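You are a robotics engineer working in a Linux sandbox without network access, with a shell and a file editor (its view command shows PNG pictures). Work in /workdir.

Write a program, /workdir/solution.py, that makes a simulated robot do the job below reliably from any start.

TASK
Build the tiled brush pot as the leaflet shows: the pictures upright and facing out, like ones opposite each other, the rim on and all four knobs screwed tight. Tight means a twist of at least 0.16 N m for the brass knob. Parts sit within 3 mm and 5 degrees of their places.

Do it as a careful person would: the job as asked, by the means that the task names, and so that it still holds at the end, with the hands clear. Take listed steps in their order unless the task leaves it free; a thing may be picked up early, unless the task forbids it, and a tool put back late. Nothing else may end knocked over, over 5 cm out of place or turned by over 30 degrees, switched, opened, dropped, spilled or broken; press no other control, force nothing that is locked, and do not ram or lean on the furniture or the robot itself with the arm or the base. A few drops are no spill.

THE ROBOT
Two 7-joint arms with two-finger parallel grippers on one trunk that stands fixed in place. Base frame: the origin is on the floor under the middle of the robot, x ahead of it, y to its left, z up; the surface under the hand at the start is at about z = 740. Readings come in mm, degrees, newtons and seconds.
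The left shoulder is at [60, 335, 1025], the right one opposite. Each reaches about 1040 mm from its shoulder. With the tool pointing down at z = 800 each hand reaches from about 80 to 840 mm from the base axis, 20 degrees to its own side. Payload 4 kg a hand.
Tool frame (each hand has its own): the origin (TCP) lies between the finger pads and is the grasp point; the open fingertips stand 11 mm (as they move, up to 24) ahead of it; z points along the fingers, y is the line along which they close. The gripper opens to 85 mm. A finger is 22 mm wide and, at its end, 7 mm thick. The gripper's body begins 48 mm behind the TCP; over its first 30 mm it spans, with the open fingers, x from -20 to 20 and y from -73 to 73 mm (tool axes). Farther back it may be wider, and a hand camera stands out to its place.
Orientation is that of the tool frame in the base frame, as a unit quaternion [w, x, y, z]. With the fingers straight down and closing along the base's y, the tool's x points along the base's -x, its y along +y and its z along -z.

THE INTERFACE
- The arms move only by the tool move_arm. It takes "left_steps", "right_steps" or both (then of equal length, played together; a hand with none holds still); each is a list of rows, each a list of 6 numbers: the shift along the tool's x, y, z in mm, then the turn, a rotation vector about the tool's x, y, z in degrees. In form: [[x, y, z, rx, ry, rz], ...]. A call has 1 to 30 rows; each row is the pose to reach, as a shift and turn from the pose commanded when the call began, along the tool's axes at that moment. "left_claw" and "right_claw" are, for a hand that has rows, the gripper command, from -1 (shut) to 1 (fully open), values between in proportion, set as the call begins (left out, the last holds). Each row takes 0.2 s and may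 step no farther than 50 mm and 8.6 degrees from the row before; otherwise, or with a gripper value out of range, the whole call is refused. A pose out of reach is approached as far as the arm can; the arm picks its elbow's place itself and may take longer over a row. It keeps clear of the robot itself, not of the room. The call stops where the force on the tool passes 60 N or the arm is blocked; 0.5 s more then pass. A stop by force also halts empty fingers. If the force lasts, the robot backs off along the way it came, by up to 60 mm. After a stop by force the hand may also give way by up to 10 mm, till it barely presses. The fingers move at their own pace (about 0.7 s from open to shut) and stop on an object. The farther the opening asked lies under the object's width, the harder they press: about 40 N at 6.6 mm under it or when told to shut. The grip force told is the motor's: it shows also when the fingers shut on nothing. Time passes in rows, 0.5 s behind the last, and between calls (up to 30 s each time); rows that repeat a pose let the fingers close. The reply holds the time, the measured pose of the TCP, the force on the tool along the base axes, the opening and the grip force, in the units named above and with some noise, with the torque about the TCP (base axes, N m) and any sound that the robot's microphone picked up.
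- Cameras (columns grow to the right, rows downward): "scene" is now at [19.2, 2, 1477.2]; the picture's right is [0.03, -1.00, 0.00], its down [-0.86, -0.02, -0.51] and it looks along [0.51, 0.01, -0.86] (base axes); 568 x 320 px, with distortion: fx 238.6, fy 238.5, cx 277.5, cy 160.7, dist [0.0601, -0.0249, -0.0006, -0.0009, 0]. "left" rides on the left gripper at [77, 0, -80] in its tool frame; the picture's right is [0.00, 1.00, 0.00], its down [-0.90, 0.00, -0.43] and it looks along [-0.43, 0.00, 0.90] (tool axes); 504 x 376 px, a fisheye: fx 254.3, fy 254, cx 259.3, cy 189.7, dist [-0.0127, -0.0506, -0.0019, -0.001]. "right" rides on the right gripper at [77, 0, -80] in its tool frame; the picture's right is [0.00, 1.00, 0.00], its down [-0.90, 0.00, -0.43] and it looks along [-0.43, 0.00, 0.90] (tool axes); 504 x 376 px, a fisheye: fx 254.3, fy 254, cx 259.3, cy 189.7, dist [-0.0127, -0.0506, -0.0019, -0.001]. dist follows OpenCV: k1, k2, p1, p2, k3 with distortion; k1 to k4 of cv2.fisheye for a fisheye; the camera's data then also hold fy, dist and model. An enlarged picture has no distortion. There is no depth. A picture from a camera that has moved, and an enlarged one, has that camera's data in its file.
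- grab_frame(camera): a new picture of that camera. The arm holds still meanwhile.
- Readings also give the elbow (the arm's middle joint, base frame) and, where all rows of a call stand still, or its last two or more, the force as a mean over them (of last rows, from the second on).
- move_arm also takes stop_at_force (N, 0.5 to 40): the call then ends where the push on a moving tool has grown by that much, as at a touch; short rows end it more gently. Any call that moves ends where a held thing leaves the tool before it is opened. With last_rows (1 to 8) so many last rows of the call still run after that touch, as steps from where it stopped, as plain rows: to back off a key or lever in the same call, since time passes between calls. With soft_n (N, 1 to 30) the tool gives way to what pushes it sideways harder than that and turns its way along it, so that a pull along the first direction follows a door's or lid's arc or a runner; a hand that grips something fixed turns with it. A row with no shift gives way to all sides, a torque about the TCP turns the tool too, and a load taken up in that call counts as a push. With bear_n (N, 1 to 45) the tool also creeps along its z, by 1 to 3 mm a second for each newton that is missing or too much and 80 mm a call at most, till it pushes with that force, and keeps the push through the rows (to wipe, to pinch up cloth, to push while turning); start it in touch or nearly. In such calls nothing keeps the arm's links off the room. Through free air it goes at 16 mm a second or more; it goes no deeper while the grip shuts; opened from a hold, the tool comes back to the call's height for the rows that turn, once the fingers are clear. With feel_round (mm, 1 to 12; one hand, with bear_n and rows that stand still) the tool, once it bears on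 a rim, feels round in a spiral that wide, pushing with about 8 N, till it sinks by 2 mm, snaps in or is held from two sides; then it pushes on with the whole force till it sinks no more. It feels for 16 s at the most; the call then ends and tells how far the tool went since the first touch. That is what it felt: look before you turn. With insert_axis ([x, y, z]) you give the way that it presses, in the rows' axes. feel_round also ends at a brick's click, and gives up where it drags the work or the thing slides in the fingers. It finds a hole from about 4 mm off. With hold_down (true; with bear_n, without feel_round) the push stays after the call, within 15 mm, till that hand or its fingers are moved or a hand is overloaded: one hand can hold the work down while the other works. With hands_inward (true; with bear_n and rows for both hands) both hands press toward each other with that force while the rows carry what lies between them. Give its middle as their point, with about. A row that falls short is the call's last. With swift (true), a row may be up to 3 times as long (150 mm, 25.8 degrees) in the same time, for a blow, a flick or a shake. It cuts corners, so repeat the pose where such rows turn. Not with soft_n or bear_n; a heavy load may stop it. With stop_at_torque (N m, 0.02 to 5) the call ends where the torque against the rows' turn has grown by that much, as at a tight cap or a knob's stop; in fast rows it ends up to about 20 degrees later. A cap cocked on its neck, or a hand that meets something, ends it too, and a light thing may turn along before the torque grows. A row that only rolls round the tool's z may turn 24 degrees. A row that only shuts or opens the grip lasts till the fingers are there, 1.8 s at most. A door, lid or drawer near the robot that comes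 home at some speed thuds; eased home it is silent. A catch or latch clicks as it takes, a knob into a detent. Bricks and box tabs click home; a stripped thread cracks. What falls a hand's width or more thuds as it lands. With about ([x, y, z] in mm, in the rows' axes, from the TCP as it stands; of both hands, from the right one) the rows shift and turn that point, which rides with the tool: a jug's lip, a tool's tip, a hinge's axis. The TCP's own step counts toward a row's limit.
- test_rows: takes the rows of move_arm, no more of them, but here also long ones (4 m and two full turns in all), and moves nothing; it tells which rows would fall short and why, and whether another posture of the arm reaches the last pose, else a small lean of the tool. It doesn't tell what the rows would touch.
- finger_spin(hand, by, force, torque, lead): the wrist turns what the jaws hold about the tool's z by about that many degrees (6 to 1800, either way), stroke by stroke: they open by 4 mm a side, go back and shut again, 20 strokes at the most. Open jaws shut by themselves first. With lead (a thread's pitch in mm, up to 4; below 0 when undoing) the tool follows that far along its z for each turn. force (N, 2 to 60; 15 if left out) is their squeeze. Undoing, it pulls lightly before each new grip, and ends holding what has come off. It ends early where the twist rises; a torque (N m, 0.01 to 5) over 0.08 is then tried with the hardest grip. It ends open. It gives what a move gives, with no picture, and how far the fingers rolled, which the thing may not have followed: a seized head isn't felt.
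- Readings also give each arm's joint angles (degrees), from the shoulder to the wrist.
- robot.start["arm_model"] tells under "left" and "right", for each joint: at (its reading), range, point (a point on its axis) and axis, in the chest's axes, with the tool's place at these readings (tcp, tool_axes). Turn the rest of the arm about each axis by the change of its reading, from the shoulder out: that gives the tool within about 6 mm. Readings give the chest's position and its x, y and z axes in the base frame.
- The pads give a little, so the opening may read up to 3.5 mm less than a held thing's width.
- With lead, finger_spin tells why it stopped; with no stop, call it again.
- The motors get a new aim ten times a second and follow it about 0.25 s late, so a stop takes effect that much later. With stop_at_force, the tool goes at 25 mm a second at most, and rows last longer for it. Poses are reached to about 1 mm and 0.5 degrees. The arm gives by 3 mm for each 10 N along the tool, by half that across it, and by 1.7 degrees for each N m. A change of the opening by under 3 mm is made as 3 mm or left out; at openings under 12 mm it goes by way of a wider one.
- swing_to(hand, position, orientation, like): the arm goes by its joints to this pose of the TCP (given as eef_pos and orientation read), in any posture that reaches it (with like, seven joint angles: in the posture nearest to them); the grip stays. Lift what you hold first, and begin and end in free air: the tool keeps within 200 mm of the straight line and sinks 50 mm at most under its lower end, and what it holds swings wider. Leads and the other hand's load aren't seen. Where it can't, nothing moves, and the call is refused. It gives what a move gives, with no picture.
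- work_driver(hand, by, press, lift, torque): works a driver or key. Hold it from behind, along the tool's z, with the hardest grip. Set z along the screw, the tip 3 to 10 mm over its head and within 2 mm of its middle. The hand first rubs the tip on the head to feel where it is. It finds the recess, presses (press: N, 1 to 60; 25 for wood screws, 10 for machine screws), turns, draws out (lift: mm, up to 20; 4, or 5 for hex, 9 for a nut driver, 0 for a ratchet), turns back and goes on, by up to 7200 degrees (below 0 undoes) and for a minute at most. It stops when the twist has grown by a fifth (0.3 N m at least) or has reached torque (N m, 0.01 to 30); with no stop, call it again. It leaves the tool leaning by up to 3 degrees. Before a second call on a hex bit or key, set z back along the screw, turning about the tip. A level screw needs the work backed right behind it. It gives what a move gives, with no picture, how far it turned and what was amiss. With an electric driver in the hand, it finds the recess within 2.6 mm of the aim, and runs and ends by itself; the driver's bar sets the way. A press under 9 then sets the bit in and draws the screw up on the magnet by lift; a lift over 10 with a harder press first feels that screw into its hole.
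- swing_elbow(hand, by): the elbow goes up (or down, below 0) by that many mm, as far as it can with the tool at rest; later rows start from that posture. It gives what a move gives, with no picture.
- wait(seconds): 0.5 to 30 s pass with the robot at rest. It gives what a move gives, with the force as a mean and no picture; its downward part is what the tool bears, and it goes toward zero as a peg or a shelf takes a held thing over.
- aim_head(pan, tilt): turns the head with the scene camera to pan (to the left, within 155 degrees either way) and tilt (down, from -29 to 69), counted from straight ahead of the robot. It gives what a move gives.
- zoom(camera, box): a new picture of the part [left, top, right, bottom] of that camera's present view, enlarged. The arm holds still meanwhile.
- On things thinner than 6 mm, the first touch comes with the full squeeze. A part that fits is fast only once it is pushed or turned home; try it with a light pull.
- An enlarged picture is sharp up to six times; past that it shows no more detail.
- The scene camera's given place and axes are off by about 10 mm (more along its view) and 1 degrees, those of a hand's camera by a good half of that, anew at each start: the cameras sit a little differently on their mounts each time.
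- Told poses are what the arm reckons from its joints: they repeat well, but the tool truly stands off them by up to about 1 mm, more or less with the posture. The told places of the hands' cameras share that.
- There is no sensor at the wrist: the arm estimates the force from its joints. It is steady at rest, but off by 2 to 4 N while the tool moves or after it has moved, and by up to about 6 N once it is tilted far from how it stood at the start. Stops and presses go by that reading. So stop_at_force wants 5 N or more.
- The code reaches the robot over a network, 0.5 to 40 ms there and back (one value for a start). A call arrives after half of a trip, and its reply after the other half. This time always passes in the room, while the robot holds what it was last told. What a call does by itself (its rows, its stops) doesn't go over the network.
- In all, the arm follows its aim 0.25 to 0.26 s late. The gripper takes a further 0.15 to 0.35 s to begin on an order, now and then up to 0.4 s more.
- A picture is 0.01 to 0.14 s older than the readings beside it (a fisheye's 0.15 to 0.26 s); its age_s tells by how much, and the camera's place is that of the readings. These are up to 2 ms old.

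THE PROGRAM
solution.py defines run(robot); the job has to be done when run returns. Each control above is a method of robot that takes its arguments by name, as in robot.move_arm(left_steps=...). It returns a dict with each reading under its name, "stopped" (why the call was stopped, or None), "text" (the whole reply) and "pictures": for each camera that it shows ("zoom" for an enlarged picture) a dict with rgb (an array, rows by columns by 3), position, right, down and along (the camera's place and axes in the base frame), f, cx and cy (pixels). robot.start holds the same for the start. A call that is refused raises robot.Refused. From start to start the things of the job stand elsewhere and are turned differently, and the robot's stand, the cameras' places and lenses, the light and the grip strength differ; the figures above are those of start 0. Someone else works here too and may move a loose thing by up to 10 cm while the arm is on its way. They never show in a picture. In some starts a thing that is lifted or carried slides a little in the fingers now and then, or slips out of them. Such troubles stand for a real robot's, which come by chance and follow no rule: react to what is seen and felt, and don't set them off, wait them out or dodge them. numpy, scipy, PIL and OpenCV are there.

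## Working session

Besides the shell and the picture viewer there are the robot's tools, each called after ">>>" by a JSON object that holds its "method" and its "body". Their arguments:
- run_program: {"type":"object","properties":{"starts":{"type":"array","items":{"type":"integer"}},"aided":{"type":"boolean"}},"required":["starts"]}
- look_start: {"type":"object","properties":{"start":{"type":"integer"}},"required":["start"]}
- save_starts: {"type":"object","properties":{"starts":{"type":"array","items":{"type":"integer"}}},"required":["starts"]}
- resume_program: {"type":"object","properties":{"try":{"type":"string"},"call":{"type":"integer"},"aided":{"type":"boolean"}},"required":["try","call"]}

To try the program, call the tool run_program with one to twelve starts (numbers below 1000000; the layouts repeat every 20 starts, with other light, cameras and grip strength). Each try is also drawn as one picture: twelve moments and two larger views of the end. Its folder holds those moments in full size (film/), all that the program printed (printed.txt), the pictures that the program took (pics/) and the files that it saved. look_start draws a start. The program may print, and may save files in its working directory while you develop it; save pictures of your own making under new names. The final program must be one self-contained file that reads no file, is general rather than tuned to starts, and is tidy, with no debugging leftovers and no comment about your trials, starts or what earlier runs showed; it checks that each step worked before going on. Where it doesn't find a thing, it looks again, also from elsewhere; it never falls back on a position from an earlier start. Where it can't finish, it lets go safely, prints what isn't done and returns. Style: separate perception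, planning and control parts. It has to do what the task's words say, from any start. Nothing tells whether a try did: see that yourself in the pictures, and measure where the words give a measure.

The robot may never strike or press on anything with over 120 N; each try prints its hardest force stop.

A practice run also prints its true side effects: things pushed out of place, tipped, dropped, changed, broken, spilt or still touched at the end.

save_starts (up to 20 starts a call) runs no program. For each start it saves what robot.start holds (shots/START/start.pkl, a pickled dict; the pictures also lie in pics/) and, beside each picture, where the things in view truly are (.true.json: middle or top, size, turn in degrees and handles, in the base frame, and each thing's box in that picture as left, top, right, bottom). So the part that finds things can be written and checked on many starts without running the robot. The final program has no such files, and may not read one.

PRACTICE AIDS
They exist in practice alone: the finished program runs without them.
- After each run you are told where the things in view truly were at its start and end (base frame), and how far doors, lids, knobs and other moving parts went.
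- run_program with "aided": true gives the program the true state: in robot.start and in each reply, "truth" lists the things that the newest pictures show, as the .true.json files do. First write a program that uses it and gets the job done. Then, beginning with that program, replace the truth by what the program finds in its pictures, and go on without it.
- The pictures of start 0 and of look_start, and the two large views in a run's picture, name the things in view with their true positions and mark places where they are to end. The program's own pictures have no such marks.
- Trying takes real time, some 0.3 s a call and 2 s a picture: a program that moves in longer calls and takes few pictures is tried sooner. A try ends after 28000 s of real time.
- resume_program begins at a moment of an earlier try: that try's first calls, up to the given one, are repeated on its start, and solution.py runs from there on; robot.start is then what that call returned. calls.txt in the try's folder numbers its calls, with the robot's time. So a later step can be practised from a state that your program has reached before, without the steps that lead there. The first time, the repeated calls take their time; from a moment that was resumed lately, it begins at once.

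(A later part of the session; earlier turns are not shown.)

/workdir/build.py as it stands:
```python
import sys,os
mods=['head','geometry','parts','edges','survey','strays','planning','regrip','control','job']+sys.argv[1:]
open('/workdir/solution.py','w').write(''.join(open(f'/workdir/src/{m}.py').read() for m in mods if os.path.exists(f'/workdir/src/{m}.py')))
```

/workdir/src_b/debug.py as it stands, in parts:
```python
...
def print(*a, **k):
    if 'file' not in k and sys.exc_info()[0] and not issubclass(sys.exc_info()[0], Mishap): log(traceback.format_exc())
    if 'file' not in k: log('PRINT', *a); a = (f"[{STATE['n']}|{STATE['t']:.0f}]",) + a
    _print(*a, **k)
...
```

>>> {"method": "run_program", "body": {"starts": [96,91,95,97,80,81]}}

```text
start 96: the program ran to its end; ended at 2491 s after 1126 calls; force stops 0; side effects: none; picture: runs/044_start96/film.png
truly, at the start (base frame, mm): pot base middle [506.0, 100.0, 809.0], turned 180.0 degrees; grooved post middle [303.0, 259.0, 804.0], turned -97.0 degrees; tall fish tile middle [393.0, -252.0, 802.0], turned -60.0 degrees; grooved post middle [364.0, 251.0, 804.0], turned -7.0 degrees; tall flower tile middle [446.0, -221.0, 802.0], turned -60.0 degrees; grooved post middle [426.0, 243.0, 804.0], turned -97.0 degrees; tall fish tile middle [500.0, -190.0, 802.0], turned -60.0 degrees; grooved post middle [487.0, 235.0, 804.0], turned 173.0 degrees; tall flower tile middle [554.0, -159.0, 802.0], turned -60.0 degrees; square rim middle [362.0, 399.0, 746.0], turned 13.0 degrees; brass knob middle [299.0, -139.0, 749.0], turned -63.0 degrees; brass knob middle [529.0, -67.0, 749.0], turned 21.0 degrees; brass knob middle [278.0, -62.0, 749.0], turned -53.0 degrees; brass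 knob middle [309.0, -261.0, 749.0], turned -144.0 degrees; tile rack middle [473.0, -205.0, 759.0], turned -60.0 degrees; leaflet middle [745.0, -34.0, 873.0], turned -89.0 degrees
truly, at the end (base frame, mm): pot base middle [498.0, 97.0, 809.0], turned 179.0 degrees; grooved post middle [453.0, 143.0, 804.0], turned -92.0 degrees; tall fish tile middle [453.0, 98.0, 807.0], turned -91.0 degrees; grooved post middle [542.0, 52.0, 804.0], turned 89.0 degrees; tall flower tile middle [498.0, 53.0, 807.0], turned 0.0 degrees; grooved post middle [452.0, 53.0, 804.0], turned 0.0 degrees; tall fish tile middle [543.0, 97.0, 807.0], turned 89.0 degrees; grooved post middle [544.0, 141.0, 804.0], turned 179.0 degrees; tall flower tile middle [499.0, 142.0, 807.0], turned 178.0 degrees; square rim middle [497.0, 98.0, 863.0], turned -1.0 degrees; brass knob middle [542.0, 52.0, 878.0], turned -64.0 degrees; brass knob middle [453.0, 143.0, 878.0], turned 26.0 degrees; brass knob middle [543.0, 142.0, 878.0], turned -32.0 degrees; brass knob middle [452.0, 53.0, 878.0], turned -124.0 degrees; unfired yellow dish middle [371.0, 640.0, 750.0], turned -95.0 degrees; unfired yellow dish middle [284.0, 640.0, 750.0], turned -83.0 degrees
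Looking again: the tile has turned in the fingers.
Looking again: the tile is not where it was put.
Looking again: the fingers did not shut on the tile.
Looking again: the tile has turned in the fingers.
Looking again: the knob is not where it was.
The pot is built; its knobs bore twists of [0.26, 0.26, 0.3, 0.3] N m.

start 91: the program ran to its end; ended at 1963 s after 833 calls; force stops 0; side effects: none; picture: runs/044_start91/film.png
truly, at the start (base frame, mm): pot base middle [571.0, -9.0, 809.0], turned 108.0 degrees; grooved post middle [402.0, 127.0, 804.0], turned -86.0 degrees; tall fish tile middle [358.0, -265.0, 802.0], turned -95.0 degrees; grooved post middle [464.0, 132.0, 804.0], turned 4.0 degrees; tall flower tile middle [420.0, -271.0, 802.0], turned -95.0 degrees; grooved post middle [526.0, 137.0, 804.0], turned -86.0 degrees; tall fish tile middle [482.0, -276.0, 802.0], turned -95.0 degrees; grooved post middle [588.0, 142.0, 804.0], turned -176.0 degrees; tall flower tile middle [543.0, -282.0, 802.0], turned -95.0 degrees; square rim middle [525.0, 360.0, 746.0], turned 69.0 degrees; brass knob middle [401.0, -362.0, 749.0], turned 166.0 degrees; brass knob middle [403.0, -3.0, 749.0], turned 141.0 degrees; brass knob middle [469.0, -521.0, 749.0], turned -115.0 degrees; brass knob middle [456.0, -425.0, 749.0], turned -30.0 degrees; tile rack middle [451.0, -274.0, 759.0], turned -95.0 degrees; peg stand middle [495.0, 135.0, 757.0], turned -86.0 degrees
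truly, at the end (base frame, mm): pot base middle [567.0, -17.0, 809.0], turned 104.0 degrees; grooved post middle [513.0, 15.0, 804.0], turned -76.0 degrees; tall fish tile middle [612.0, -7.0, 807.0], turned 104.0 degrees; grooved post middle [534.0, -72.0, 804.0], turned 14.0 degrees; tall flower tile middle [578.0, -61.0, 807.0], turned 14.0 degrees; grooved post middle [601.0, 37.0, 804.0], turned -166.0 degrees; tall fish tile middle [523.0, -29.0, 807.0], turned -76.0 degrees; grooved post middle [622.0, -50.0, 804.0], turned 102.0 degrees; tall flower tile middle [557.0, 26.0, 807.0], turned -166.0 degrees; square rim middle [567.0, -17.0, 863.0], turned 14.0 degrees; brass knob middle [534.0, -72.0, 878.0], turned -174.0 degrees; brass knob middle [513.0, 16.0, 878.0], turned 97.0 degrees; brass knob middle [622.0, -50.0, 878.0], turned -77.0 degrees; brass knob middle [600.0, 37.0, 878.0], turned -21.0 degrees; unfired yellow dish middle [384.0, 540.0, 750.0], turned -83.0 degrees; unfired yellow dish middle [471.0, 540.0, 750.0], turned -95.0 degrees
The pot is built; its knobs bore twists of [0.3, 0.3, 0.3, 0.3] N m.

start 95: the program ran to its end; ended at 2317 s after 994 calls; force stops 0; side effects: none; picture: runs/044_start95/film.png
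truly, at the start (base frame, mm): pot base middle [547.0, 28.0, 809.0], turned -94.0 degrees; grooved post middle [357.0, 187.0, 804.0], turned -96.0 degrees; tall fish tile middle [413.0, -276.0, 802.0], turned -108.0 degrees; grooved post middle [419.0, 180.0, 804.0], turned -6.0 degrees; tall flower tile middle [472.0, -295.0, 802.0], turned -108.0 degrees; grooved post middle [481.0, 174.0, 804.0], turned -96.0 degrees; tall fish tile middle [531.0, -314.0, 802.0], turned -108.0 degrees; grooved post middle [542.0, 168.0, 804.0], turned 174.0 degrees; tall flower tile middle [590.0, -334.0, 802.0], turned -108.0 degrees; square rim middle [530.0, 354.0, 746.0], turned -28.0 degrees; brass knob middle [433.0, -10.0, 749.0], turned -122.0 degrees; brass knob middle [516.0, -457.0, 749.0], turned -132.0 degrees; brass knob middle [405.0, -164.0, 749.0], turned 29.0 degrees; brass knob middle [622.0, -502.0, 749.0], turned -146.0 degrees; tile rack middle [501.0, -305.0, 759.0], turned -108.0 degrees; peg stand middle [450.0, 177.0, 757.0], turned -96.0 degrees
truly, at the end (base frame, mm): pot base middle [547.0, 28.0, 809.0], turned -95.0 degrees; grooved post middle [506.0, 77.0, 804.0], turned -97.0 degrees; tall fish tile middle [503.0, 33.0, 807.0], turned -95.0 degrees; grooved post middle [498.0, -13.0, 804.0], turned -7.0 degrees; tall flower tile middle [552.0, 72.0, 807.0], turned 174.0 degrees; grooved post middle [597.0, 68.0, 804.0], turned 175.0 degrees; tall fish tile middle [592.0, 23.0, 807.0], turned 85.0 degrees; grooved post middle [588.0, -21.0, 804.0], turned 84.0 degrees; tall flower tile middle [543.0, -18.0, 807.0], turned -5.0 degrees; square rim middle [548.0, 28.0, 863.0], turned -95.0 degrees; brass knob middle [506.0, 77.0, 878.0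], turned -156.0 degrees; brass knob middle [588.0, -21.0, 878.0], turned -95.0 degrees; brass knob middle [498.0, -13.0, 878.0], turned 55.0 degrees; brass knob middle [596.0, 69.0, 878.0], turned -91.0 degrees; unfired yellow dish middle [384.0, 540.0, 750.0], turned -83.0 degrees; unfired yellow dish middle [471.0, 540.0, 750.0], turned -95.0 degrees
Looking again: the tile slipped out of the fingers.
Looking again: the knob slipped out of the fingers.
Looking again: the knob is not where it was put.
The pot is built; its knobs bore twists of [0.26, 0.21, 0.26, 0.26] N m.

start 97: the program ran to its end; ended at 2015 s after 847 calls; force stops 0; side effects: none; picture: runs/044_start97/film.png
truly, at the start (base frame, mm): pot base middle [576.0, -54.0, 809.0], turned -66.0 degrees; grooved post middle [466.0, 117.0, 804.0], turned -99.0 degrees; tall fish tile middle [393.0, -235.0, 802.0], turned -87.0 degrees; grooved post middle [527.0, 107.0, 804.0], turned -9.0 degrees; tall flower tile middle [455.0, -232.0, 802.0], turned -87.0 degrees; grooved post middle [589.0, 98.0, 804.0], turned -99.0 degrees; tall fish tile middle [516.0, -229.0, 802.0], turned -87.0 degrees; grooved post middle [650.0, 88.0, 804.0], turned 171.0 degrees; tall flower tile middle [578.0, -226.0, 802.0], turned -87.0 degrees; square rim middle [589.0, 241.0, 746.0], turned -177.0 degrees; brass knob middle [353.0, -118.0, 749.0], turned -128.0 degrees; brass knob middle [586.0, -442.0, 749.0], turned -44.0 degrees; brass knob middle [469.0, -494.0, 749.0], turned 33.0 degrees; brass knob middle [667.0, -259.0, 749.0], turned 118.0 degrees; peg stand middle [558.0, 102.0, 757.0], turned -99.0 degrees; tile rack middle [486.0, -231.0, 759.0], turned -87.0 degrees
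truly, at the end (base frame, mm): pot base middle [572.0, -59.0, 809.0], turned -65.0 degrees; grooved post middle [632.0, -81.0, 804.0], turned 114.0 degrees; tall fish tile middle [532.0, -78.0, 807.0], turned -65.0 degrees; grooved post middle [595.0, 0.0, 804.0], turned -155.0 degrees; tall flower tile middle [554.0, -19.0, 807.0], turned -155.0 degrees; grooved post middle [550.0, -119.0, 804.0], turned 26.0 degrees; tall fish tile middle [614.0, -40.0, 807.0], turned 115.0 degrees; grooved post middle [513.0, -37.0, 804.0], turned -66.0 degrees; tall flower tile middle [591.0, -99.0, 807.0], turned 25.0 degrees; square rim middle [572.0, -59.0, 863.0], turned 115.0 degrees; brass knob middle [594.0, 1.0, 878.0], turned -162.0 degrees; brass knob middle [513.0, -37.0, 878.0], turned -12.0 degrees; brass knob middle [632.0, -81.0, 878.0], turned 78.0 degrees; brass knob middle [551.0, -119.0, 878.0], turned 139.0 degrees; unfired teal cup middle [469.0, 580.0, 762.0], turned -95.0 degrees; unfired yellow dish middle [384.0, 490.0, 750.0], turned -83.0 degrees
Looking again: the fingers did not shut on the rim.
The pot is built; its knobs bore twists of [0.26, 0.3, 0.26, 0.3] N m.

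start 80: the program ran to its end; ended at 1939 s after 809 calls; force stops 0; side effects: none; picture: runs/044_start80/film.png
truly, at the start (base frame, mm): pot base middle [454.0, 30.0, 809.0], turned 167.0 degrees; grooved post middle [389.0, 162.0, 804.0], turned -84.0 degrees; tall fish tile middle [431.0, -215.0, 802.0], turned -90.0 degrees; grooved post middle [451.0, 168.0, 804.0], turned 6.0 degrees; tall flower tile middle [493.0, -215.0, 802.0], turned -90.0 degrees; grooved post middle [512.0, 175.0, 804.0], turned -84.0 degrees; tall fish tile middle [555.0, -215.0, 802.0], turned -90.0 degrees; grooved post middle [574.0, 181.0, 804.0], turned -174.0 degrees; tall flower tile middle [617.0, -215.0, 802.0], turned -90.0 degrees; square rim middle [510.0, 336.0, 746.0], turned -172.0 degrees; brass knob middle [580.0, 50.0, 749.0], turned -54.0 degrees; brass knob middle [334.0, -306.0, 749.0], turned -30.0 degrees; brass knob middle [493.0, -431.0, 749.0], turned -72.0 degrees; brass knob middle [482.0, -301.0, 749.0], turned 106.0 degrees; peg stand middle [482.0, 172.0, 757.0], turned -84.0 degrees; tile rack middle [524.0, -215.0, 759.0], turned -90.0 degrees
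truly, at the end (base frame, mm): pot base middle [449.0, 24.0, 809.0], turned 169.0 degrees; grooved post middle [413.0, 77.0, 804.0], turned -101.0 degrees; tall fish tile middle [458.0, 68.0, 807.0], turned 169.0 degrees; grooved post middle [396.0, -12.0, 804.0], turned -11.0 degrees; tall flower tile middle [405.0, 32.0, 807.0], turned -101.0 degrees; grooved post middle [501.0, 60.0, 804.0], turned 168.0 degrees; tall fish tile middle [440.0, -20.0, 807.0], turned -11.0 degrees; grooved post middle [484.0, -29.0, 804.0], turned 79.0 degrees; tall flower tile middle [492.0, 15.0, 807.0], turned 79.0 degrees; square rim middle [449.0, 24.0, 863.0], turned 170.0 degrees; brass knob middle [501.0, 60.0, 878.0], turned -72.0 degrees; brass knob middle [485.0, -29.0, 878.0], turned -13.0 degrees; brass knob middle [396.0, -12.0, 878.0], turned -35.0 degrees; brass knob middle [413.0, 76.0, 878.0], turned 146.0 degrees; unfired yellow dish middle [384.0, 590.0, 750.0], turned -83.0 degrees; unfired yellow dish middle [471.0, 590.0, 750.0], turned -95.0 degrees
The pot is built; its knobs bore twists of [0.26, 0.3, 0.3, 0.26] N m.

start 81: the program ran to its end; ended at 2287 s after 964 calls; force stops 0; side effects: none; picture: runs/044_start81/film.png
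truly, at the start (base frame, mm): pot base middle [530.0, -121.0, 809.0], turned 20.0 degrees; grooved post middle [329.0, 22.0, 804.0], turned -75.0 degrees; tall fish tile middle [378.0, -300.0, 802.0], turned -102.0 degrees; grooved post middle [389.0, 37.0, 804.0], turned 15.0 degrees; tall flower tile middle [438.0, -313.0, 802.0], turned -102.0 degrees; grooved post middle [449.0, 53.0, 804.0], turned -75.0 degrees; tall fish tile middle [499.0, -326.0, 802.0], turned -102.0 degrees; grooved post middle [509.0, 68.0, 804.0], turned -165.0 degrees; tall flower tile middle [559.0, -339.0, 802.0], turned -102.0 degrees; square rim middle [535.0, 301.0, 746.0], turned -101.0 degrees; brass knob middle [425.0, -436.0, 749.0], turned 41.0 degrees; brass knob middle [530.0, -540.0, 749.0], turned -64.0 degrees; brass knob middle [341.0, -166.0, 749.0], turned -36.0 degrees; brass knob middle [698.0, -419.0, 749.0], turned 7.0 degrees; tile rack middle [468.0, -319.0, 759.0], turned -102.0 degrees; peg stand middle [419.0, 45.0, 757.0], turned -75.0 degrees
truly, at the end (base frame, mm): pot base middle [528.0, -122.0, 809.0], turned 23.0 degrees; grooved post middle [553.0, -64.0, 804.0], turned -157.0 degrees; tall fish tile middle [570.0, -106.0, 807.0], turned 112.0 degrees; grooved post middle [504.0, -181.0, 804.0], turned 23.0 degrees; tall flower tile middle [512.0, -81.0, 807.0], turned -158.0 degrees; grooved post middle [469.0, -98.0, 804.0], turned -69.0 degrees; tall fish tile middle [487.0, -139.0, 807.0], turned -67.0 degrees; grooved post middle [588.0, -147.0, 804.0], turned 113.0 degrees; tall flower tile middle [545.0, -164.0, 807.0], turned 22.0 degrees; square rim middle [528.0, -123.0, 863.0], turned -157.0 degrees; brass knob middle [587.0,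 -146.0, 878.0], turned 54.0 degrees; brass knob middle [504.0, -181.0, 878.0], turned -33.0 degrees; brass knob middle [469.0, -98.0, 878.0], turned -67.0 degrees; brass knob middle [552.0, -63.0, 878.0], turned 27.0 degrees; unfired teal cup middle [419.0, 580.0, 762.0], turned -95.0 degrees; unfired yellow dish middle [421.0, 490.0, 750.0], turned -95.0 degrees
The pot is built; its knobs bore twists of [0.21, 0.26, 0.3, 0.26] N m.
```

View /workdir/runs/044_start96/film.png

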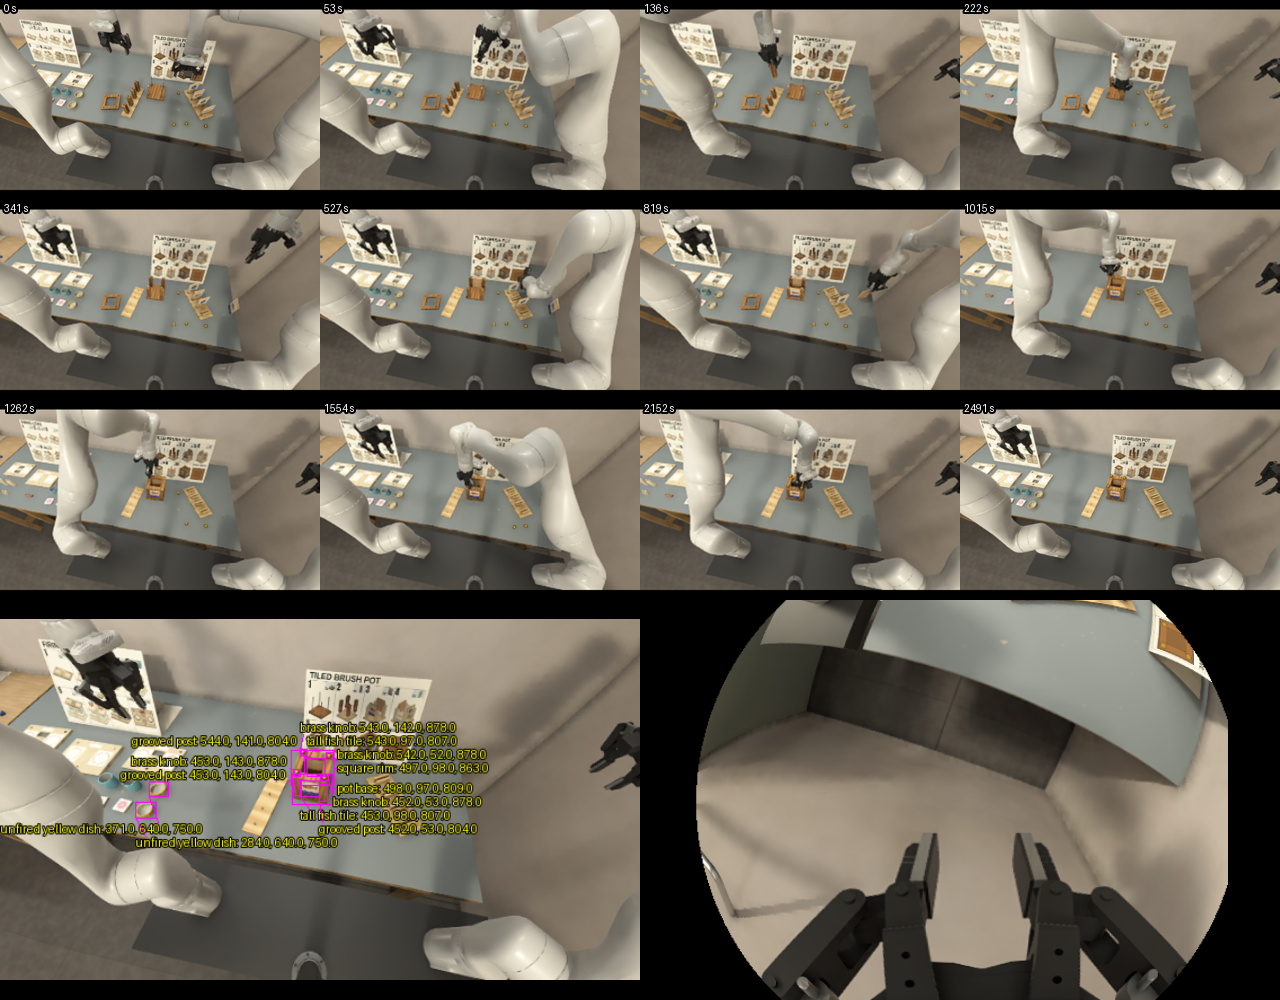

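```bash
cd /workdir && python build.py debug exp12 exp14 && echo ok
```

```text
ok
```

>>> {"method": "run_program", "body": {"starts": [96], "aided": true}}

```text
start 96: the program ran to its end; ended at 448 s after 287 calls; force stops 0; side effects: none; picture: runs/045_start96/film.png
truly, at the start (base frame, mm): pot base middle [506.0, 100.0, 809.0], turned 180.0 degrees; grooved post middle [303.0, 259.0, 804.0], turned -97.0 degrees; tall fish tile middle [393.0, -252.0, 802.0], turned -60.0 degrees; grooved post middle [364.0, 251.0, 804.0], turned -7.0 degrees; tall flower tile middle [446.0, -221.0, 802.0], turned -60.0 degrees; grooved post middle [426.0, 243.0, 804.0], turned -97.0 degrees; tall fish tile middle [500.0, -190.0, 802.0], turned -60.0 degrees; grooved post middle [487.0, 235.0, 804.0], turned 173.0 degrees; tall flower tile middle [554.0, -159.0, 802.0], turned -60.0 degrees; square rim middle [362.0, 399.0, 746.0], turned 13.0 degrees; brass knob middle [299.0, -139.0, 749.0], turned -63.0 degrees; brass knob middle [529.0, -67.0, 749.0], turned 21.0 degrees; brass knob middle [278.0, -62.0, 749.0], turned -53.0 degrees; brass knob middle [309.0, -261.0, 749.0], turned -144.0 degrees; tile rack middle [473.0, -205.0, 759.0], turned -60.0 degrees; leaflet middle [745.0, -34.0, 873.0], turned -89.0 degrees
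truly, at the end (base frame, mm): pot base middle [504.0, 97.0, 809.0], turned -180.0 degrees; grooved post middle [459.0, 143.0, 804.0], turned -90.0 degrees; tall fish tile middle [504.0, 143.0, 807.0], turned 180.0 degrees; grooved post middle [549.0, 52.0, 804.0], turned 91.0 degrees; tall flower tile middle [548.0, 98.0, 807.0], turned 91.0 degrees; grooved post middle [458.0, 52.0, 804.0], turned 0.0 degrees; tall fish tile middle [504.0, 52.0, 807.0], turned 0.0 degrees; grooved post middle [548.0, 143.0, 804.0], turned -180.0 degrees; tall flower tile middle [459.0, 98.0, 807.0], turned -91.0 degrees; square rim middle [362.0, 399.0, 746.0], turned 13.0 degrees; brass knob middle [299.0, -139.0, 749.0], turned -63.0 degrees; brass knob middle [529.0, -67.0, 749.0], turned 21.0 degrees; brass knob middle [278.0, -62.0, 749.0], turned -53.0 degrees; brass knob middle [309.0, -261.0, 749.0], turned -144.0 degrees; unfired yellow dish middle [371.0, 640.0, 750.0], turned -95.0 degrees; unfired yellow dish middle [284.0, 640.0, 750.0], turned -83.0 degrees
[287|448] The pot is built; its knobs bore twists of [0.0, 0.0, 0.0, 0.0] N m.
end t 447.6 calls 287 pictures 69 cpu 25 MB 259
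```

```bash
cd /workdir && cp final_b.py solution.py && awk '$1+0>=155 && $1+0<=215' runs/044_start96/calls.txt | cut -c1-220 | head -70; ls runs/044_start96/pics | grep png | sed -n 44,70p | tr '\n' ' '; cat mont.py
```

```text
155 258.2 s move_arm
156 259.9 s move_arm
157 260.0 s zoom
158 261.7 s move_arm
159 263.4 s move_arm
160 267.2 s move_arm
161 269.5 s move_arm
162 272.2 s move_arm
163 272.2 s zoom
164 273.1 s move_arm
165 275.4 s move_arm
166 276.7 s move_arm
167 278.6 s move_arm
168 278.7 s zoom
169 280.4 s move_arm
170 284.5 s move_arm
171 285.8 s move_arm
172 287.2 s move_arm
173 289.0 s move_arm
174 290.1 s move_arm
175 290.1 s zoom
176 290.7 s zoom
177 292.1 s move_arm
178 293.4 s move_arm
179 294.1 s move_arm
180 294.8 s move_arm
181 295.7 s move_arm
182 297.2 s move_arm
183 298.5 s move_arm
184 300.4 s move_arm
185 302.0 s move_arm
186 302.0 s zoom
187 303.1 s move_arm
188 304.4 s move_arm
189 305.1 s move_arm
190 306.2 s move_arm
191 306.3 s zoom
192 306.8 s zoom
193 307.1 s zoom
194 308.3 s zoom
195 308.7 s test_rows
196 308.7 s test_rows
197 308.8 s test_rows
198 308.9 s test_rows
199 308.9 s test_rows
200 308.9 s test_rows
201 309.0 s test_rows
202 309.0 s test_rows
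203 309.1 s test_rows
204 309.2 s test_rows
205 309.2 s test_rows
206 309.3 s test_rows
207 309.3 s test_rows
208 309.3 s test_rows
209 309.4 s test_rows
210 309.4 s test_rows
211 309.5 s test_rows
212 309.5 s test_rows
213 309.5 s test_rows
214 309.6 s test_rows
215 310.4 s move_arm
1098_zoom.png 112_zoom.png 1138_zoom.png 1139_zoom.png 1169_zoom.png 1170_zoom.png 118_zoom.png 122_zoom.png 123_zoom.png 134_zoom.png 139_zoom.png 144_zoom.png 149_zoom.png 150_zoom.png 160_zoom.png 164_zoom.png 170_zoom.png 176_zoom.png 177_zoom.png 188_zoom.png 194_zoom.png 200_zoom.png 208_zoom.png 209_zoom.png 219_zoom.png 225_zoom.png 226_zoom.png import sys
from PIL import Image, ImageDraw
run, out, cols = sys.argv[1], sys.argv[2], int(sys.argv[3])
ids = sys.argv[4:]
W=420
ims=[]
for i in ids:
    im=Image.open(f'runs/{run}/pics/{int(i):03d}_zoom.png').convert('RGB')
    s=W/max(im.size)
    im=im.resize((int(im.width*s),int(im.height*s)))
    ImageDraw.Draw(im).text((4,4),i,fill=(255,0,0))
    ims.append(im)
H=max(im.height for im in ims)
rows=(len(ims)+cols-1)//cols
M=Image.new('RGB',(W*cols,H*rows))
for k,im in enumerate(ims): M.paste(im,((k%cols)*W,(k//cols)*H))
M.save(out)
```

```bash
cd /workdir && grep -n "LOAD tile\|GAP tile\|> pick.*tile" runs/045_start96/log.txt | cut -c1-200; awk -F'[][|]' '$2>=160 && $2<=195' runs/045_start96/log.txt | cut -c1-200
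```

```text
304:[159|260] > pick ('right', 'tile', array([ 393.4, -251.5,  752.9]), 2, 'tilt', 0)
324:[170|278] LOAD tile True v 47 mid [ 392.  -252.7  842.9] tilt 0.3 yaw -58.9 | truth (array([-0. ,  0.7, -0.9]), 0, -59.0)
344:[178|290] LOAD tile True v 49 mid [506.1 143.9 961.1] tilt 0.1 yaw -180.0 | truth (array([-1.1,  1.1, -1.1]), 0, 179.0)
358:[190|309] GAP tile True 1.2 1
365:[193|312] > pick ('right', 'tile', array([ 500.3, -189.4,  752.9]), 0, 'tilt', 0)
381:[200|322] LOAD tile True v 52 mid [ 500.  -190.4  842.4] tilt 0.6 yaw -58.9 | truth (array([-1. ,  0.4, -0.4]), 0, -60.0)
400:[207|331] LOAD tile True v 54 mid [506.6  53.7 960.2] tilt 0.2 yaw 0.4 | truth (array([-0.6,  0.3, -1.2]), 0, 0.0)
411:[216|347] GAP tile True 0.6 1
418:[219|350] > pick ('right', 'tile', array([ 447.7, -219.6,  752.6]), 1, 'tilt', 15)
434:[226|359] LOAD tile True v 57 mid [ 446.8 -222.5  842. ] tilt 0.0 yaw -59.1 | truth (array([-0.8,  0.5, -1. ]), 0, -60.0)
454:[234|370] LOAD tile True v 59 mid [550.1  78.6 962.2] tilt 0.5 yaw 91.3 | truth (array([-0.1,  0.4, -1.2]), 1, 91.0)
465:[243|388] GAP tile True 1.1 1
472:[246|391] > pick ('right', 'tile', array([ 554.9, -156.5,  752.5]), 3, 'tilt', 0)
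490:[255|402] LOAD tile True v 62 mid [ 552.9 -159.9  841.5] tilt 0.1 yaw -58.7 | truth (array([-0.9,  0.9, -0.5]), 0, -59.0)
510:[263|410] LOAD tile True v 64 mid [459.   98.2 961.1] tilt 0.6 yaw -89.8 | truth (array([ 0. ,  0.8, -1.1]), 0, -90.0)
524:[275|429] GAP tile True 1.1 1
[160|262]       move_a r 1 {'right_claw': -0.2941176470588235} [ 419.9 -539.8 1084.8] F [-1.1 -0.8  0.7] w 30.4 g 0.0 j [-36  14  -8  82   2  83 138] Mz 0.05  
[161|264]       move_a l 6 {} [ 459.1  145.  1085.7] F [-0.9  0.1 -1.6] w 46.4 g 0.0 j [ 12  19 -18  77   5  85  59] Mz -0.3  
[162|267]       move_a l 11 {} [ 421.8  539.9 1085. ] F [-1.  -1.4  0.2] w 46.4 g 0.0 j [-33  14  -4  81   1  83 139] Mz -0.07  
[163|269]       move_a r 8 {} [ 392.9 -251.3 1084.3] F [-0.4 -2.4  1.5] w 30.4 g 0.0 j [-10   5 -25  94   2  80 104] Mz 0.07  
[164|272]       move_a r 11 {} [ 392.8 -253.1  899.1] F [-0.5  0.5  0.8] w 30.4 g 0.0 j [ -6  17 -23 118   9  45  97] Mz -0.01  
[165|272]   fit#131 match_near_first/locate tilex1 v46x1 s0.54 d[-0.7 -1.   0.4] r[-0.4  0.1  0.3] vs truth [-0.6 -0.8  0.5] yaw 0.7
[165|272]   fit#132 pick/g tilex1 v46x1 s0.54 d[-0.   0.   0.1] r[-0.  0.  0.] vs truth [-0.6 -0.8  0.5] yaw 0.7
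[166|273]       move_a r 1 {} [ 392.3 -252.3  884. ] F [ 1.4 -2.   1.8] w 30.4 g 0.0 j [ -5  19 -23 119  10  43  96] Mz 0.03  
[167|275]       move_a r 9 {'stop_at_force': 8.0} [ 392.5 -253.6  845. ] F [ 0.1 -1.2  2.1] w 30.4 g 0.0 j [ -2  24 -20 122  14  35  92] Mz -0.04  | tile [  0.5   1.6 -43. ] z752 y-60 t0 base[-180.0]
[168|276]       move_a r 1 {'right_claw': -1.0} [ 392.6 -253.4  844.9] F [-0.2 -0.7  2. ] w 6.8 g 26.0 j [ -2  24 -20 122  14  35  92] Mz -0.06  | tile [ -0.6   1.4 -42.9] z752 y-59 t0 base[-180.0]
[169|278]       move_a r 7 {} [ 392.4 -253.4  885.7] F [-0.3 -1.2 -2.4] w 6.8 g 26.0 j [ -5  19 -23 119  11  43  95] Mz 0.06  | tile [ -0.4   1.4 -43.7] z793 y-59 t0 base[-180.0]
[170|278]   fit#133 near tilex1 v47x1 s0.48 d[-0.1  0.2 -0.4] r[ 0.1 -0.2  0.4] vs truth [ 0.  -0.7  0.9] yaw 0.1
[170|278]   fit#134 near tilex1 v47x1 s0.48 d[-0.1  0.2 -0.4] r[ 0.1 -0.2  0.4] vs truth [ 0.  -0.7  0.9] yaw 0.1
[170|278]   fit#135 near tilex1 v47x1 s0.48 d[-0.1  0.2  4.5] r[ 0.1 -0.2  0.4] vs truth [ 0.  -0.7  0.9] yaw 0.1
[170|278]   fit#136 near tilex1 v47x1 s0.48 d[-0.1  0.2  9.5] r[ 0.1 -0.2  0.4] vs truth [ 0.1 -0.7  0.8] yaw 0.1
[170|278]   fit#137 near tilex1 v47x1 s0.41 d[ 0.8 -0.9  9.8] r[0.6 0.  0.6] vs truth [ 0.9 -1.8 -3.8] yaw 0.3
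[170|278]   fit#138 near tilex1 v47x1 s0.25 d[-0.2  0.4 -3.2] r[ 0.3 -0.2  0.3] vs truth [ -0.   -0.5 -21.9] yaw -0.0
[170|278]   fit#139 near tilex1 v47x1 s0.37 d[ 2.3 -3.9 -2.5] r[-1.2 -0.9  0.3] vs truth [  2.4  -4.8 -26.1] yaw -0.1
[170|278]   fit#140 near tilex1 v47x1 s0.48 d[-0.1  0.2 -0.4] r[ 0.1 -0.2  0.4] vs truth [ 0.  -0.7  0.9] yaw 0.1
[170|278] LOAD tile True v 47 mid [ 392.  -252.7  842.9] tilt 0.3 yaw -58.9 | truth (array([-0. ,  0.7, -0.9]), 0, -59.0)
[170|278] < pick True
[170|278] > mount 
[171|280]       move_a r 4 {} [ 391.7 -253.2  976.1] F [-1.6 -0.2 -1.8] w 6.8 g 26.0 j [ -8  10 -25 109   5  60 101] Mz -0.12  | tile [ -0.7   1.2 -43.1] z883 y-59 t0 base[-180.0]
[172|284]       move_a r 18 {} [454.4 -57.5 974.9] F [-1.5 -1.8  0.5] w 6.8 g 26.0 j [ 31  26  -5  85   2  68 -36] Mz 0.08  | tile [  1.6   0.5 -42.9] z882 y180 t0 base[-180.0]
[173|285]       move_a r 4 {} [454.3 -57.3 900.9] F [-1.1 -1.1 -0.8] w 6.8 g 26.0 j [ 31  31  -4  92   2  56 -37] Mz -0.06  | tile [  0.7   0.3 -42.9] z808 y179 t0 base[-180.0]
[174|287]       move_a r 4 {} [ 454.6  -57.5 1018.7] F [ 0.6 -1.6 -1.3] w 6.8 g 26.0 j [ 30  24  -5  79   1  75 -36] Mz -0.11  | tile [  1.4   0.5 -43.7] z926 y179 t0 base[-180.0]
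[175|289]       move_a r 6 {} [ 504.1  144.1 1017. ] F [-1.1 -1.2 -0.9] w 6.8 g 26.0 j [ 45  53  -3  26   2  99 -48] Mz -0.05  | tile [  0.9   0.9 -43. ] z924 y179 t0 base[-180.0]
[176|290]       move_a r 3 {} [ 504.3  144.8 1003.4] F [-0.7  0.   0.2] w 6.8 g 26.0 j [ 45  53  -3  29   3  97 -48] Mz 0.07  | tile [  0.7   0.2 -43.4] z911 y179 t0 base[-180.0]
[177|290]   fit#141 match_near_first/follow_pot basex5 v48x1 s0.40 d[ 1.5 -0.3  0.1] r[ 0.  -0.   0.4] vs truth [ 0.1 -0.8  1.3] yaw -179.6
[177|290]   fit#142 match_near_first/follow_pot basex5 v48x1 s0.41 d[ 1.5 -0.3  0.1] r[ 0.  -0.   0.4] vs truth [ 0.1 -0.8  1.4] yaw -179.5
[177|290]   fit#143 follow_pot basex1 v48x1 s0.43 d[ 0.4  0.2 -0.2] r[ 0.1 -0.1 -0. ] vs truth [ 0.5 -0.6  1.2] yaw -179.6
[178|290]   fit#144 near tilex1 v49x1 s0.49 d[ 0.9 -0.8  0.5] r[0.3 0.  0. ] vs truth [ 1.1 -1.1  1.1] yaw 1.0
[178|290]   fit#145 near tilex1 v49x1 s0.48 d[ 1.1 -0.7  0. ] r[0.2 0.1 0.4] vs truth [ 1.1 -1.   1.1] yaw 0.9
[178|290]   fit#146 near tilex1 v49x1 s0.49 d[ 1.1 -0.8  5. ] r[0.1 0.1 0.4] vs truth [ 1.1 -1.   1. ] yaw 0.9
[178|290]   fit#147 near tilex1 v49x1 s0.50 d[ 1.1 -0.8 10. ] r[0.1 0.1 0.4] vs truth [ 1.1 -1.   1. ] yaw 0.9
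[178|290]   fit#148 near tilex1 v49x1 s0.41 d[-0.7 -0.9  9.3] r[ 0.3 -0.7  0.3] vs truth [-0.7 -1.1 -4.7] yaw 0.8
[178|290]   fit#149 near tilex1 v49x1 s0.29 d[-2.1 -1.2  2.2] r[-0.2  0.8  0.8] vs truth [ -2.1  -1.5 -16.7] yaw 1.3
[178|290]   fit#150 near tilex1 v49x1 s0.29 d[-1.9 -1.2  6.9] r[-0.2  1.2  0.8] vs truth [ -1.9  -1.5 -17. ] yaw 1.3
[178|290]   fit#151 near tilex1 v49x1 s0.49 d[ 0.9 -0.8  0.5] r[0.3 0.  0. ] vs truth [ 1.1 -1.1  1.1] yaw 1.0
[178|290] LOAD tile True v 49 mid [506.1 143.9 961.1] tilt 0.1 yaw -180.0 | truth (array([-1.1,  1.1, -1.1]), 0, 179.0)
[179|292]       move_a r 3 {} [504.1 145.2 982.8] F [ 0.7 -2.  -0.4] w 6.8 g 26.0 j [ 45  53  -3  33   3  93 -47] Mz 0.2  | tile [  0.9  -0.2 -43.8] z890 y180 t0 base[-180.0]
[180|293]       move_a r 4 {} [495.5 145.1 955.7] F [ 0.3 -1.3  1.8] w 6.8 g 26.0 j [ 49  46  -1  52   6  76 -51] Mz 0.06  | tile [  6.5   0.9 -42.7] z859 y180 t7 base[-180.0]
[181|294]       move_a r 1 {} [495.9 144.9 955.9] F [-1.4 -1.2 -0.4] w 6.8 g 26.0 j [ 49  47  -1  51   6  77 -51] Mz -0.05  | tile [  6.1   0.1 -42.9] z859 y180 t7 base[-180.0]
[182|295]       move_a r 1 {} [495.9 144.8 955.6] F [-1.3 -1.1 -0.5] w 6.8 g 25.0 j [ 49  47  -1  51   7  77 -51] Mz -0.05  | tile [  6.1   0.2 -42.6] z859 y180 t7 base[-180.0]
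[183|295]       move_a r 1 {} [495.5 144.9 956.2] F [ 0.  -2.3 -0.6] w 6.8 g 26.0 j [ 49  47  -1  51   6  76 -51] Mz -0.03  | tile [  6.5   0.1 -42.2] z860 y180 t7 base[-180.0]
[183|295]    homed [-0.3  0.4  0.2] ang [ 0.2  0.1 -0. ]
[184|297]       move_a r 5 {'stop_at_force': 6.0} [494.6 145.1 948.8] F [-1.3 -2.1  2.2] w 6.8 g 26.0 j [ 49  47  -1  52   6  75 -51] Mz 0.07  | tile [  6.4  -0.1 -42.8] z852 y180 t7 base[-180.0]
[185|298]       move_a r 4 {} [491.7 144.5 948.3] F [ 1.5 -1.7 -0.6] w 6.8 g 26.0 j [ 49  46  -1  53   7  74 -52] Mz 0.04  | tile [  6.3   0.5 -43.3] z851 y-180 t7 base[-180.0]
[186|300]       move_a r 7 {} [501.4 145.4 944.5] F [ 0.4 -0.2 -1. ] w 6.8 g 26.0 j [ 45  53  -3  41   3  85 -48] Mz -0.01  | tile [  0.6   0.6 -43.5] z851 y180 t0 base[-179.0]
[187|302]       move_a r 5 {'stop_at_force': 6.0} [501.6 145.2 937.4] F [0.  1.7 0.8] w 6.8 g 26.0 j [ 45  53  -3  42   3  84 -48] Mz 0.03  | tile [  0.4  -0.2 -43.4] z844 y180 t0 base[-179.0]
[188|306]       move_a r 17 {'stop_at_force': 6.0} [504.1 145.4 859.4] F [-1.8  0.6  3. ] w 6.8 g 25.0 j [ 45  56  -3  50   3  73 -48] Mz 0.03  | tile [  0.9  -0.4 -43.4] z766 y180 t0 base[-179.0]
[189|308]       move_a r 11 {'stop_at_force': 6.0} [504.9 145.1 850. ] F [-2.2 -1.9  1. ] w 6.8 g 26.0 j [ 45  56  -3  50   3  72 -48] Mz 0.12 STOP | tile [  1.1  -0.1 -43. ] z757 y180 t0 base[-179.0]
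[190|309]       move_a r 6 {'stop_at_force': 6.0} [504.7 145.4 850. ] F [-0.8 -1.6  1.5] w 6.8 g 26.0 j [ 45  57  -3  50   3  72 -48] Mz 0.06 STOP | tile [  1.3  -0.4 -43. ] z757 y180 t0 base[-179.0]
[190|309] GAP tile True 1.2 1
[191|310]       move_a r 1 {'right_claw': -0.2941176470588235} [505.  145.3 850. ] F [-1.1 -1.5  0. ] w 30.4 g 0.0 j [ 45  56  -3  51   3  71 -48] Mz 0.09  | tile [  0.   -0.3 -43. ] z757 y-180 t0 bas
[192|312]       move_a r 6 {} [505.1 145.1 903.9] F [ 0.  -0.9 -1. ] w 30.4 g 0.0 j [ 45  54  -3  46   3  79 -48] Mz -0.05  
[193|312]   fit#152 mount tilex1 v50x1 s0.62 d[-2.4  0.3  0.6] r[ 0.1 -0.1 -0. ] vs truth [-1.1 -0.4 -0. ] yaw 0.4
[193|312] < mount 
[193|312] < do_step 
[193|312] > do_step ('tile', 'fish', [0])
[193|312] > pick ('right', 'tile', array([ 500.3, -189.4,  752.9]), 0, 'tilt', 0)
[194|315]       move_a r 12 {} [ 500.4 -189.4  899.8] F [-0.6 -0.2  0.2] w 30.4 g 0.0 j [ 25  29  11  96  -6  54 -71] Mz 0.04  
[195|315]   fit#153 match_near_first/locate tilex1 v51x1 s0.54 d[-0.4 -1.6 -0.1] r[-0.2  0.2  0.3] vs truth [-0.3 -0.9 -0. ] yaw 0.6
[195|315]   fit#154 pick/g tilex1 v51x1 s0.54 d[-0.  0. -0.] r[ 0. -0. -0.] vs truth [-0.3 -0.9 -0. ] yaw 0.6
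```

```bash
cd /workdir && python - <<'E'
import glob,re
ids=sorted(int(re.findall(r'(\d+)_zoom',f)[0]) for f in glob.glob('runs/044_start96/pics/*_zoom.png'))
calls=[int(l.split()[0]) for l in open('runs/044_start96/calls.txt') if 'zoom' in l]
print(len(ids),len(calls))
print([(c,i) for c,i in zip(calls,ids) if 160<c<230])
print([(c,i) for c,i in zip(calls,ids) if 400<c<600])
E
cat runs/044_start96/pics/208_zoom.json; head -c 600 runs/044_start96/printed.txt; ls runs/044_start96
```

```text
215 215
[(163, 194), (168, 200), (175, 208), (176, 209), (186, 219), (191, 225), (192, 226), (193, 227), (194, 228), (218, 252), (228, 263)]
[(404, 452), (411, 459), (412, 460), (427, 475), (431, 480), (436, 485), (443, 492), (444, 493), (451, 500), (456, 505), (457, 506), (458, 507), (459, 508), (464, 514), (475, 525), (477, 527), (479, 529), (483, 533), (485, 535), (487, 537), (489, 540), (492, 543), (494, 545), (496, 547), (498, 549), (501, 552), (502, 553), (503, 554), (509, 560), (514, 566), (521, 573), (522, 574), (535, 587), (538, 590), (541, 593), (544, 597), (547, 600), (552, 605), (559, 612), (560, 613), (572, 625), (578, 632), (583, 637), (589, 643), (590, 644)]
{"position": [582.2, 143.7, 1082.9], "right": [0.0122, -0.9999, -0.0029], "down": [-0.9031, -0.0123, 0.4293], "along": [-0.4293, -0.0026, -0.9032], "f": 785.4, "cx": 67.2, "cy": 393.9, "age_s": 0.197}Looking again: the tile has turned in the fingers.
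Looking again: the tile is not where it was put.
Looking again: the fingers did not shut on the tile.
Looking again: the tile has turned in the fingers.
Looking again: the knob is not where it was.
The pot is built; its knobs bore twists of [0.26, 0.26, 0.3, 0.3] N m.
calls.txt
film
film.png
pics
printed.txt
solution.py
```

```bash
cd /workdir && python mont.py 044_start96 /tmp/m.png 4 194 200 208 209 219 225 226 227 492 493 500 505
```

```text
(no output)
```

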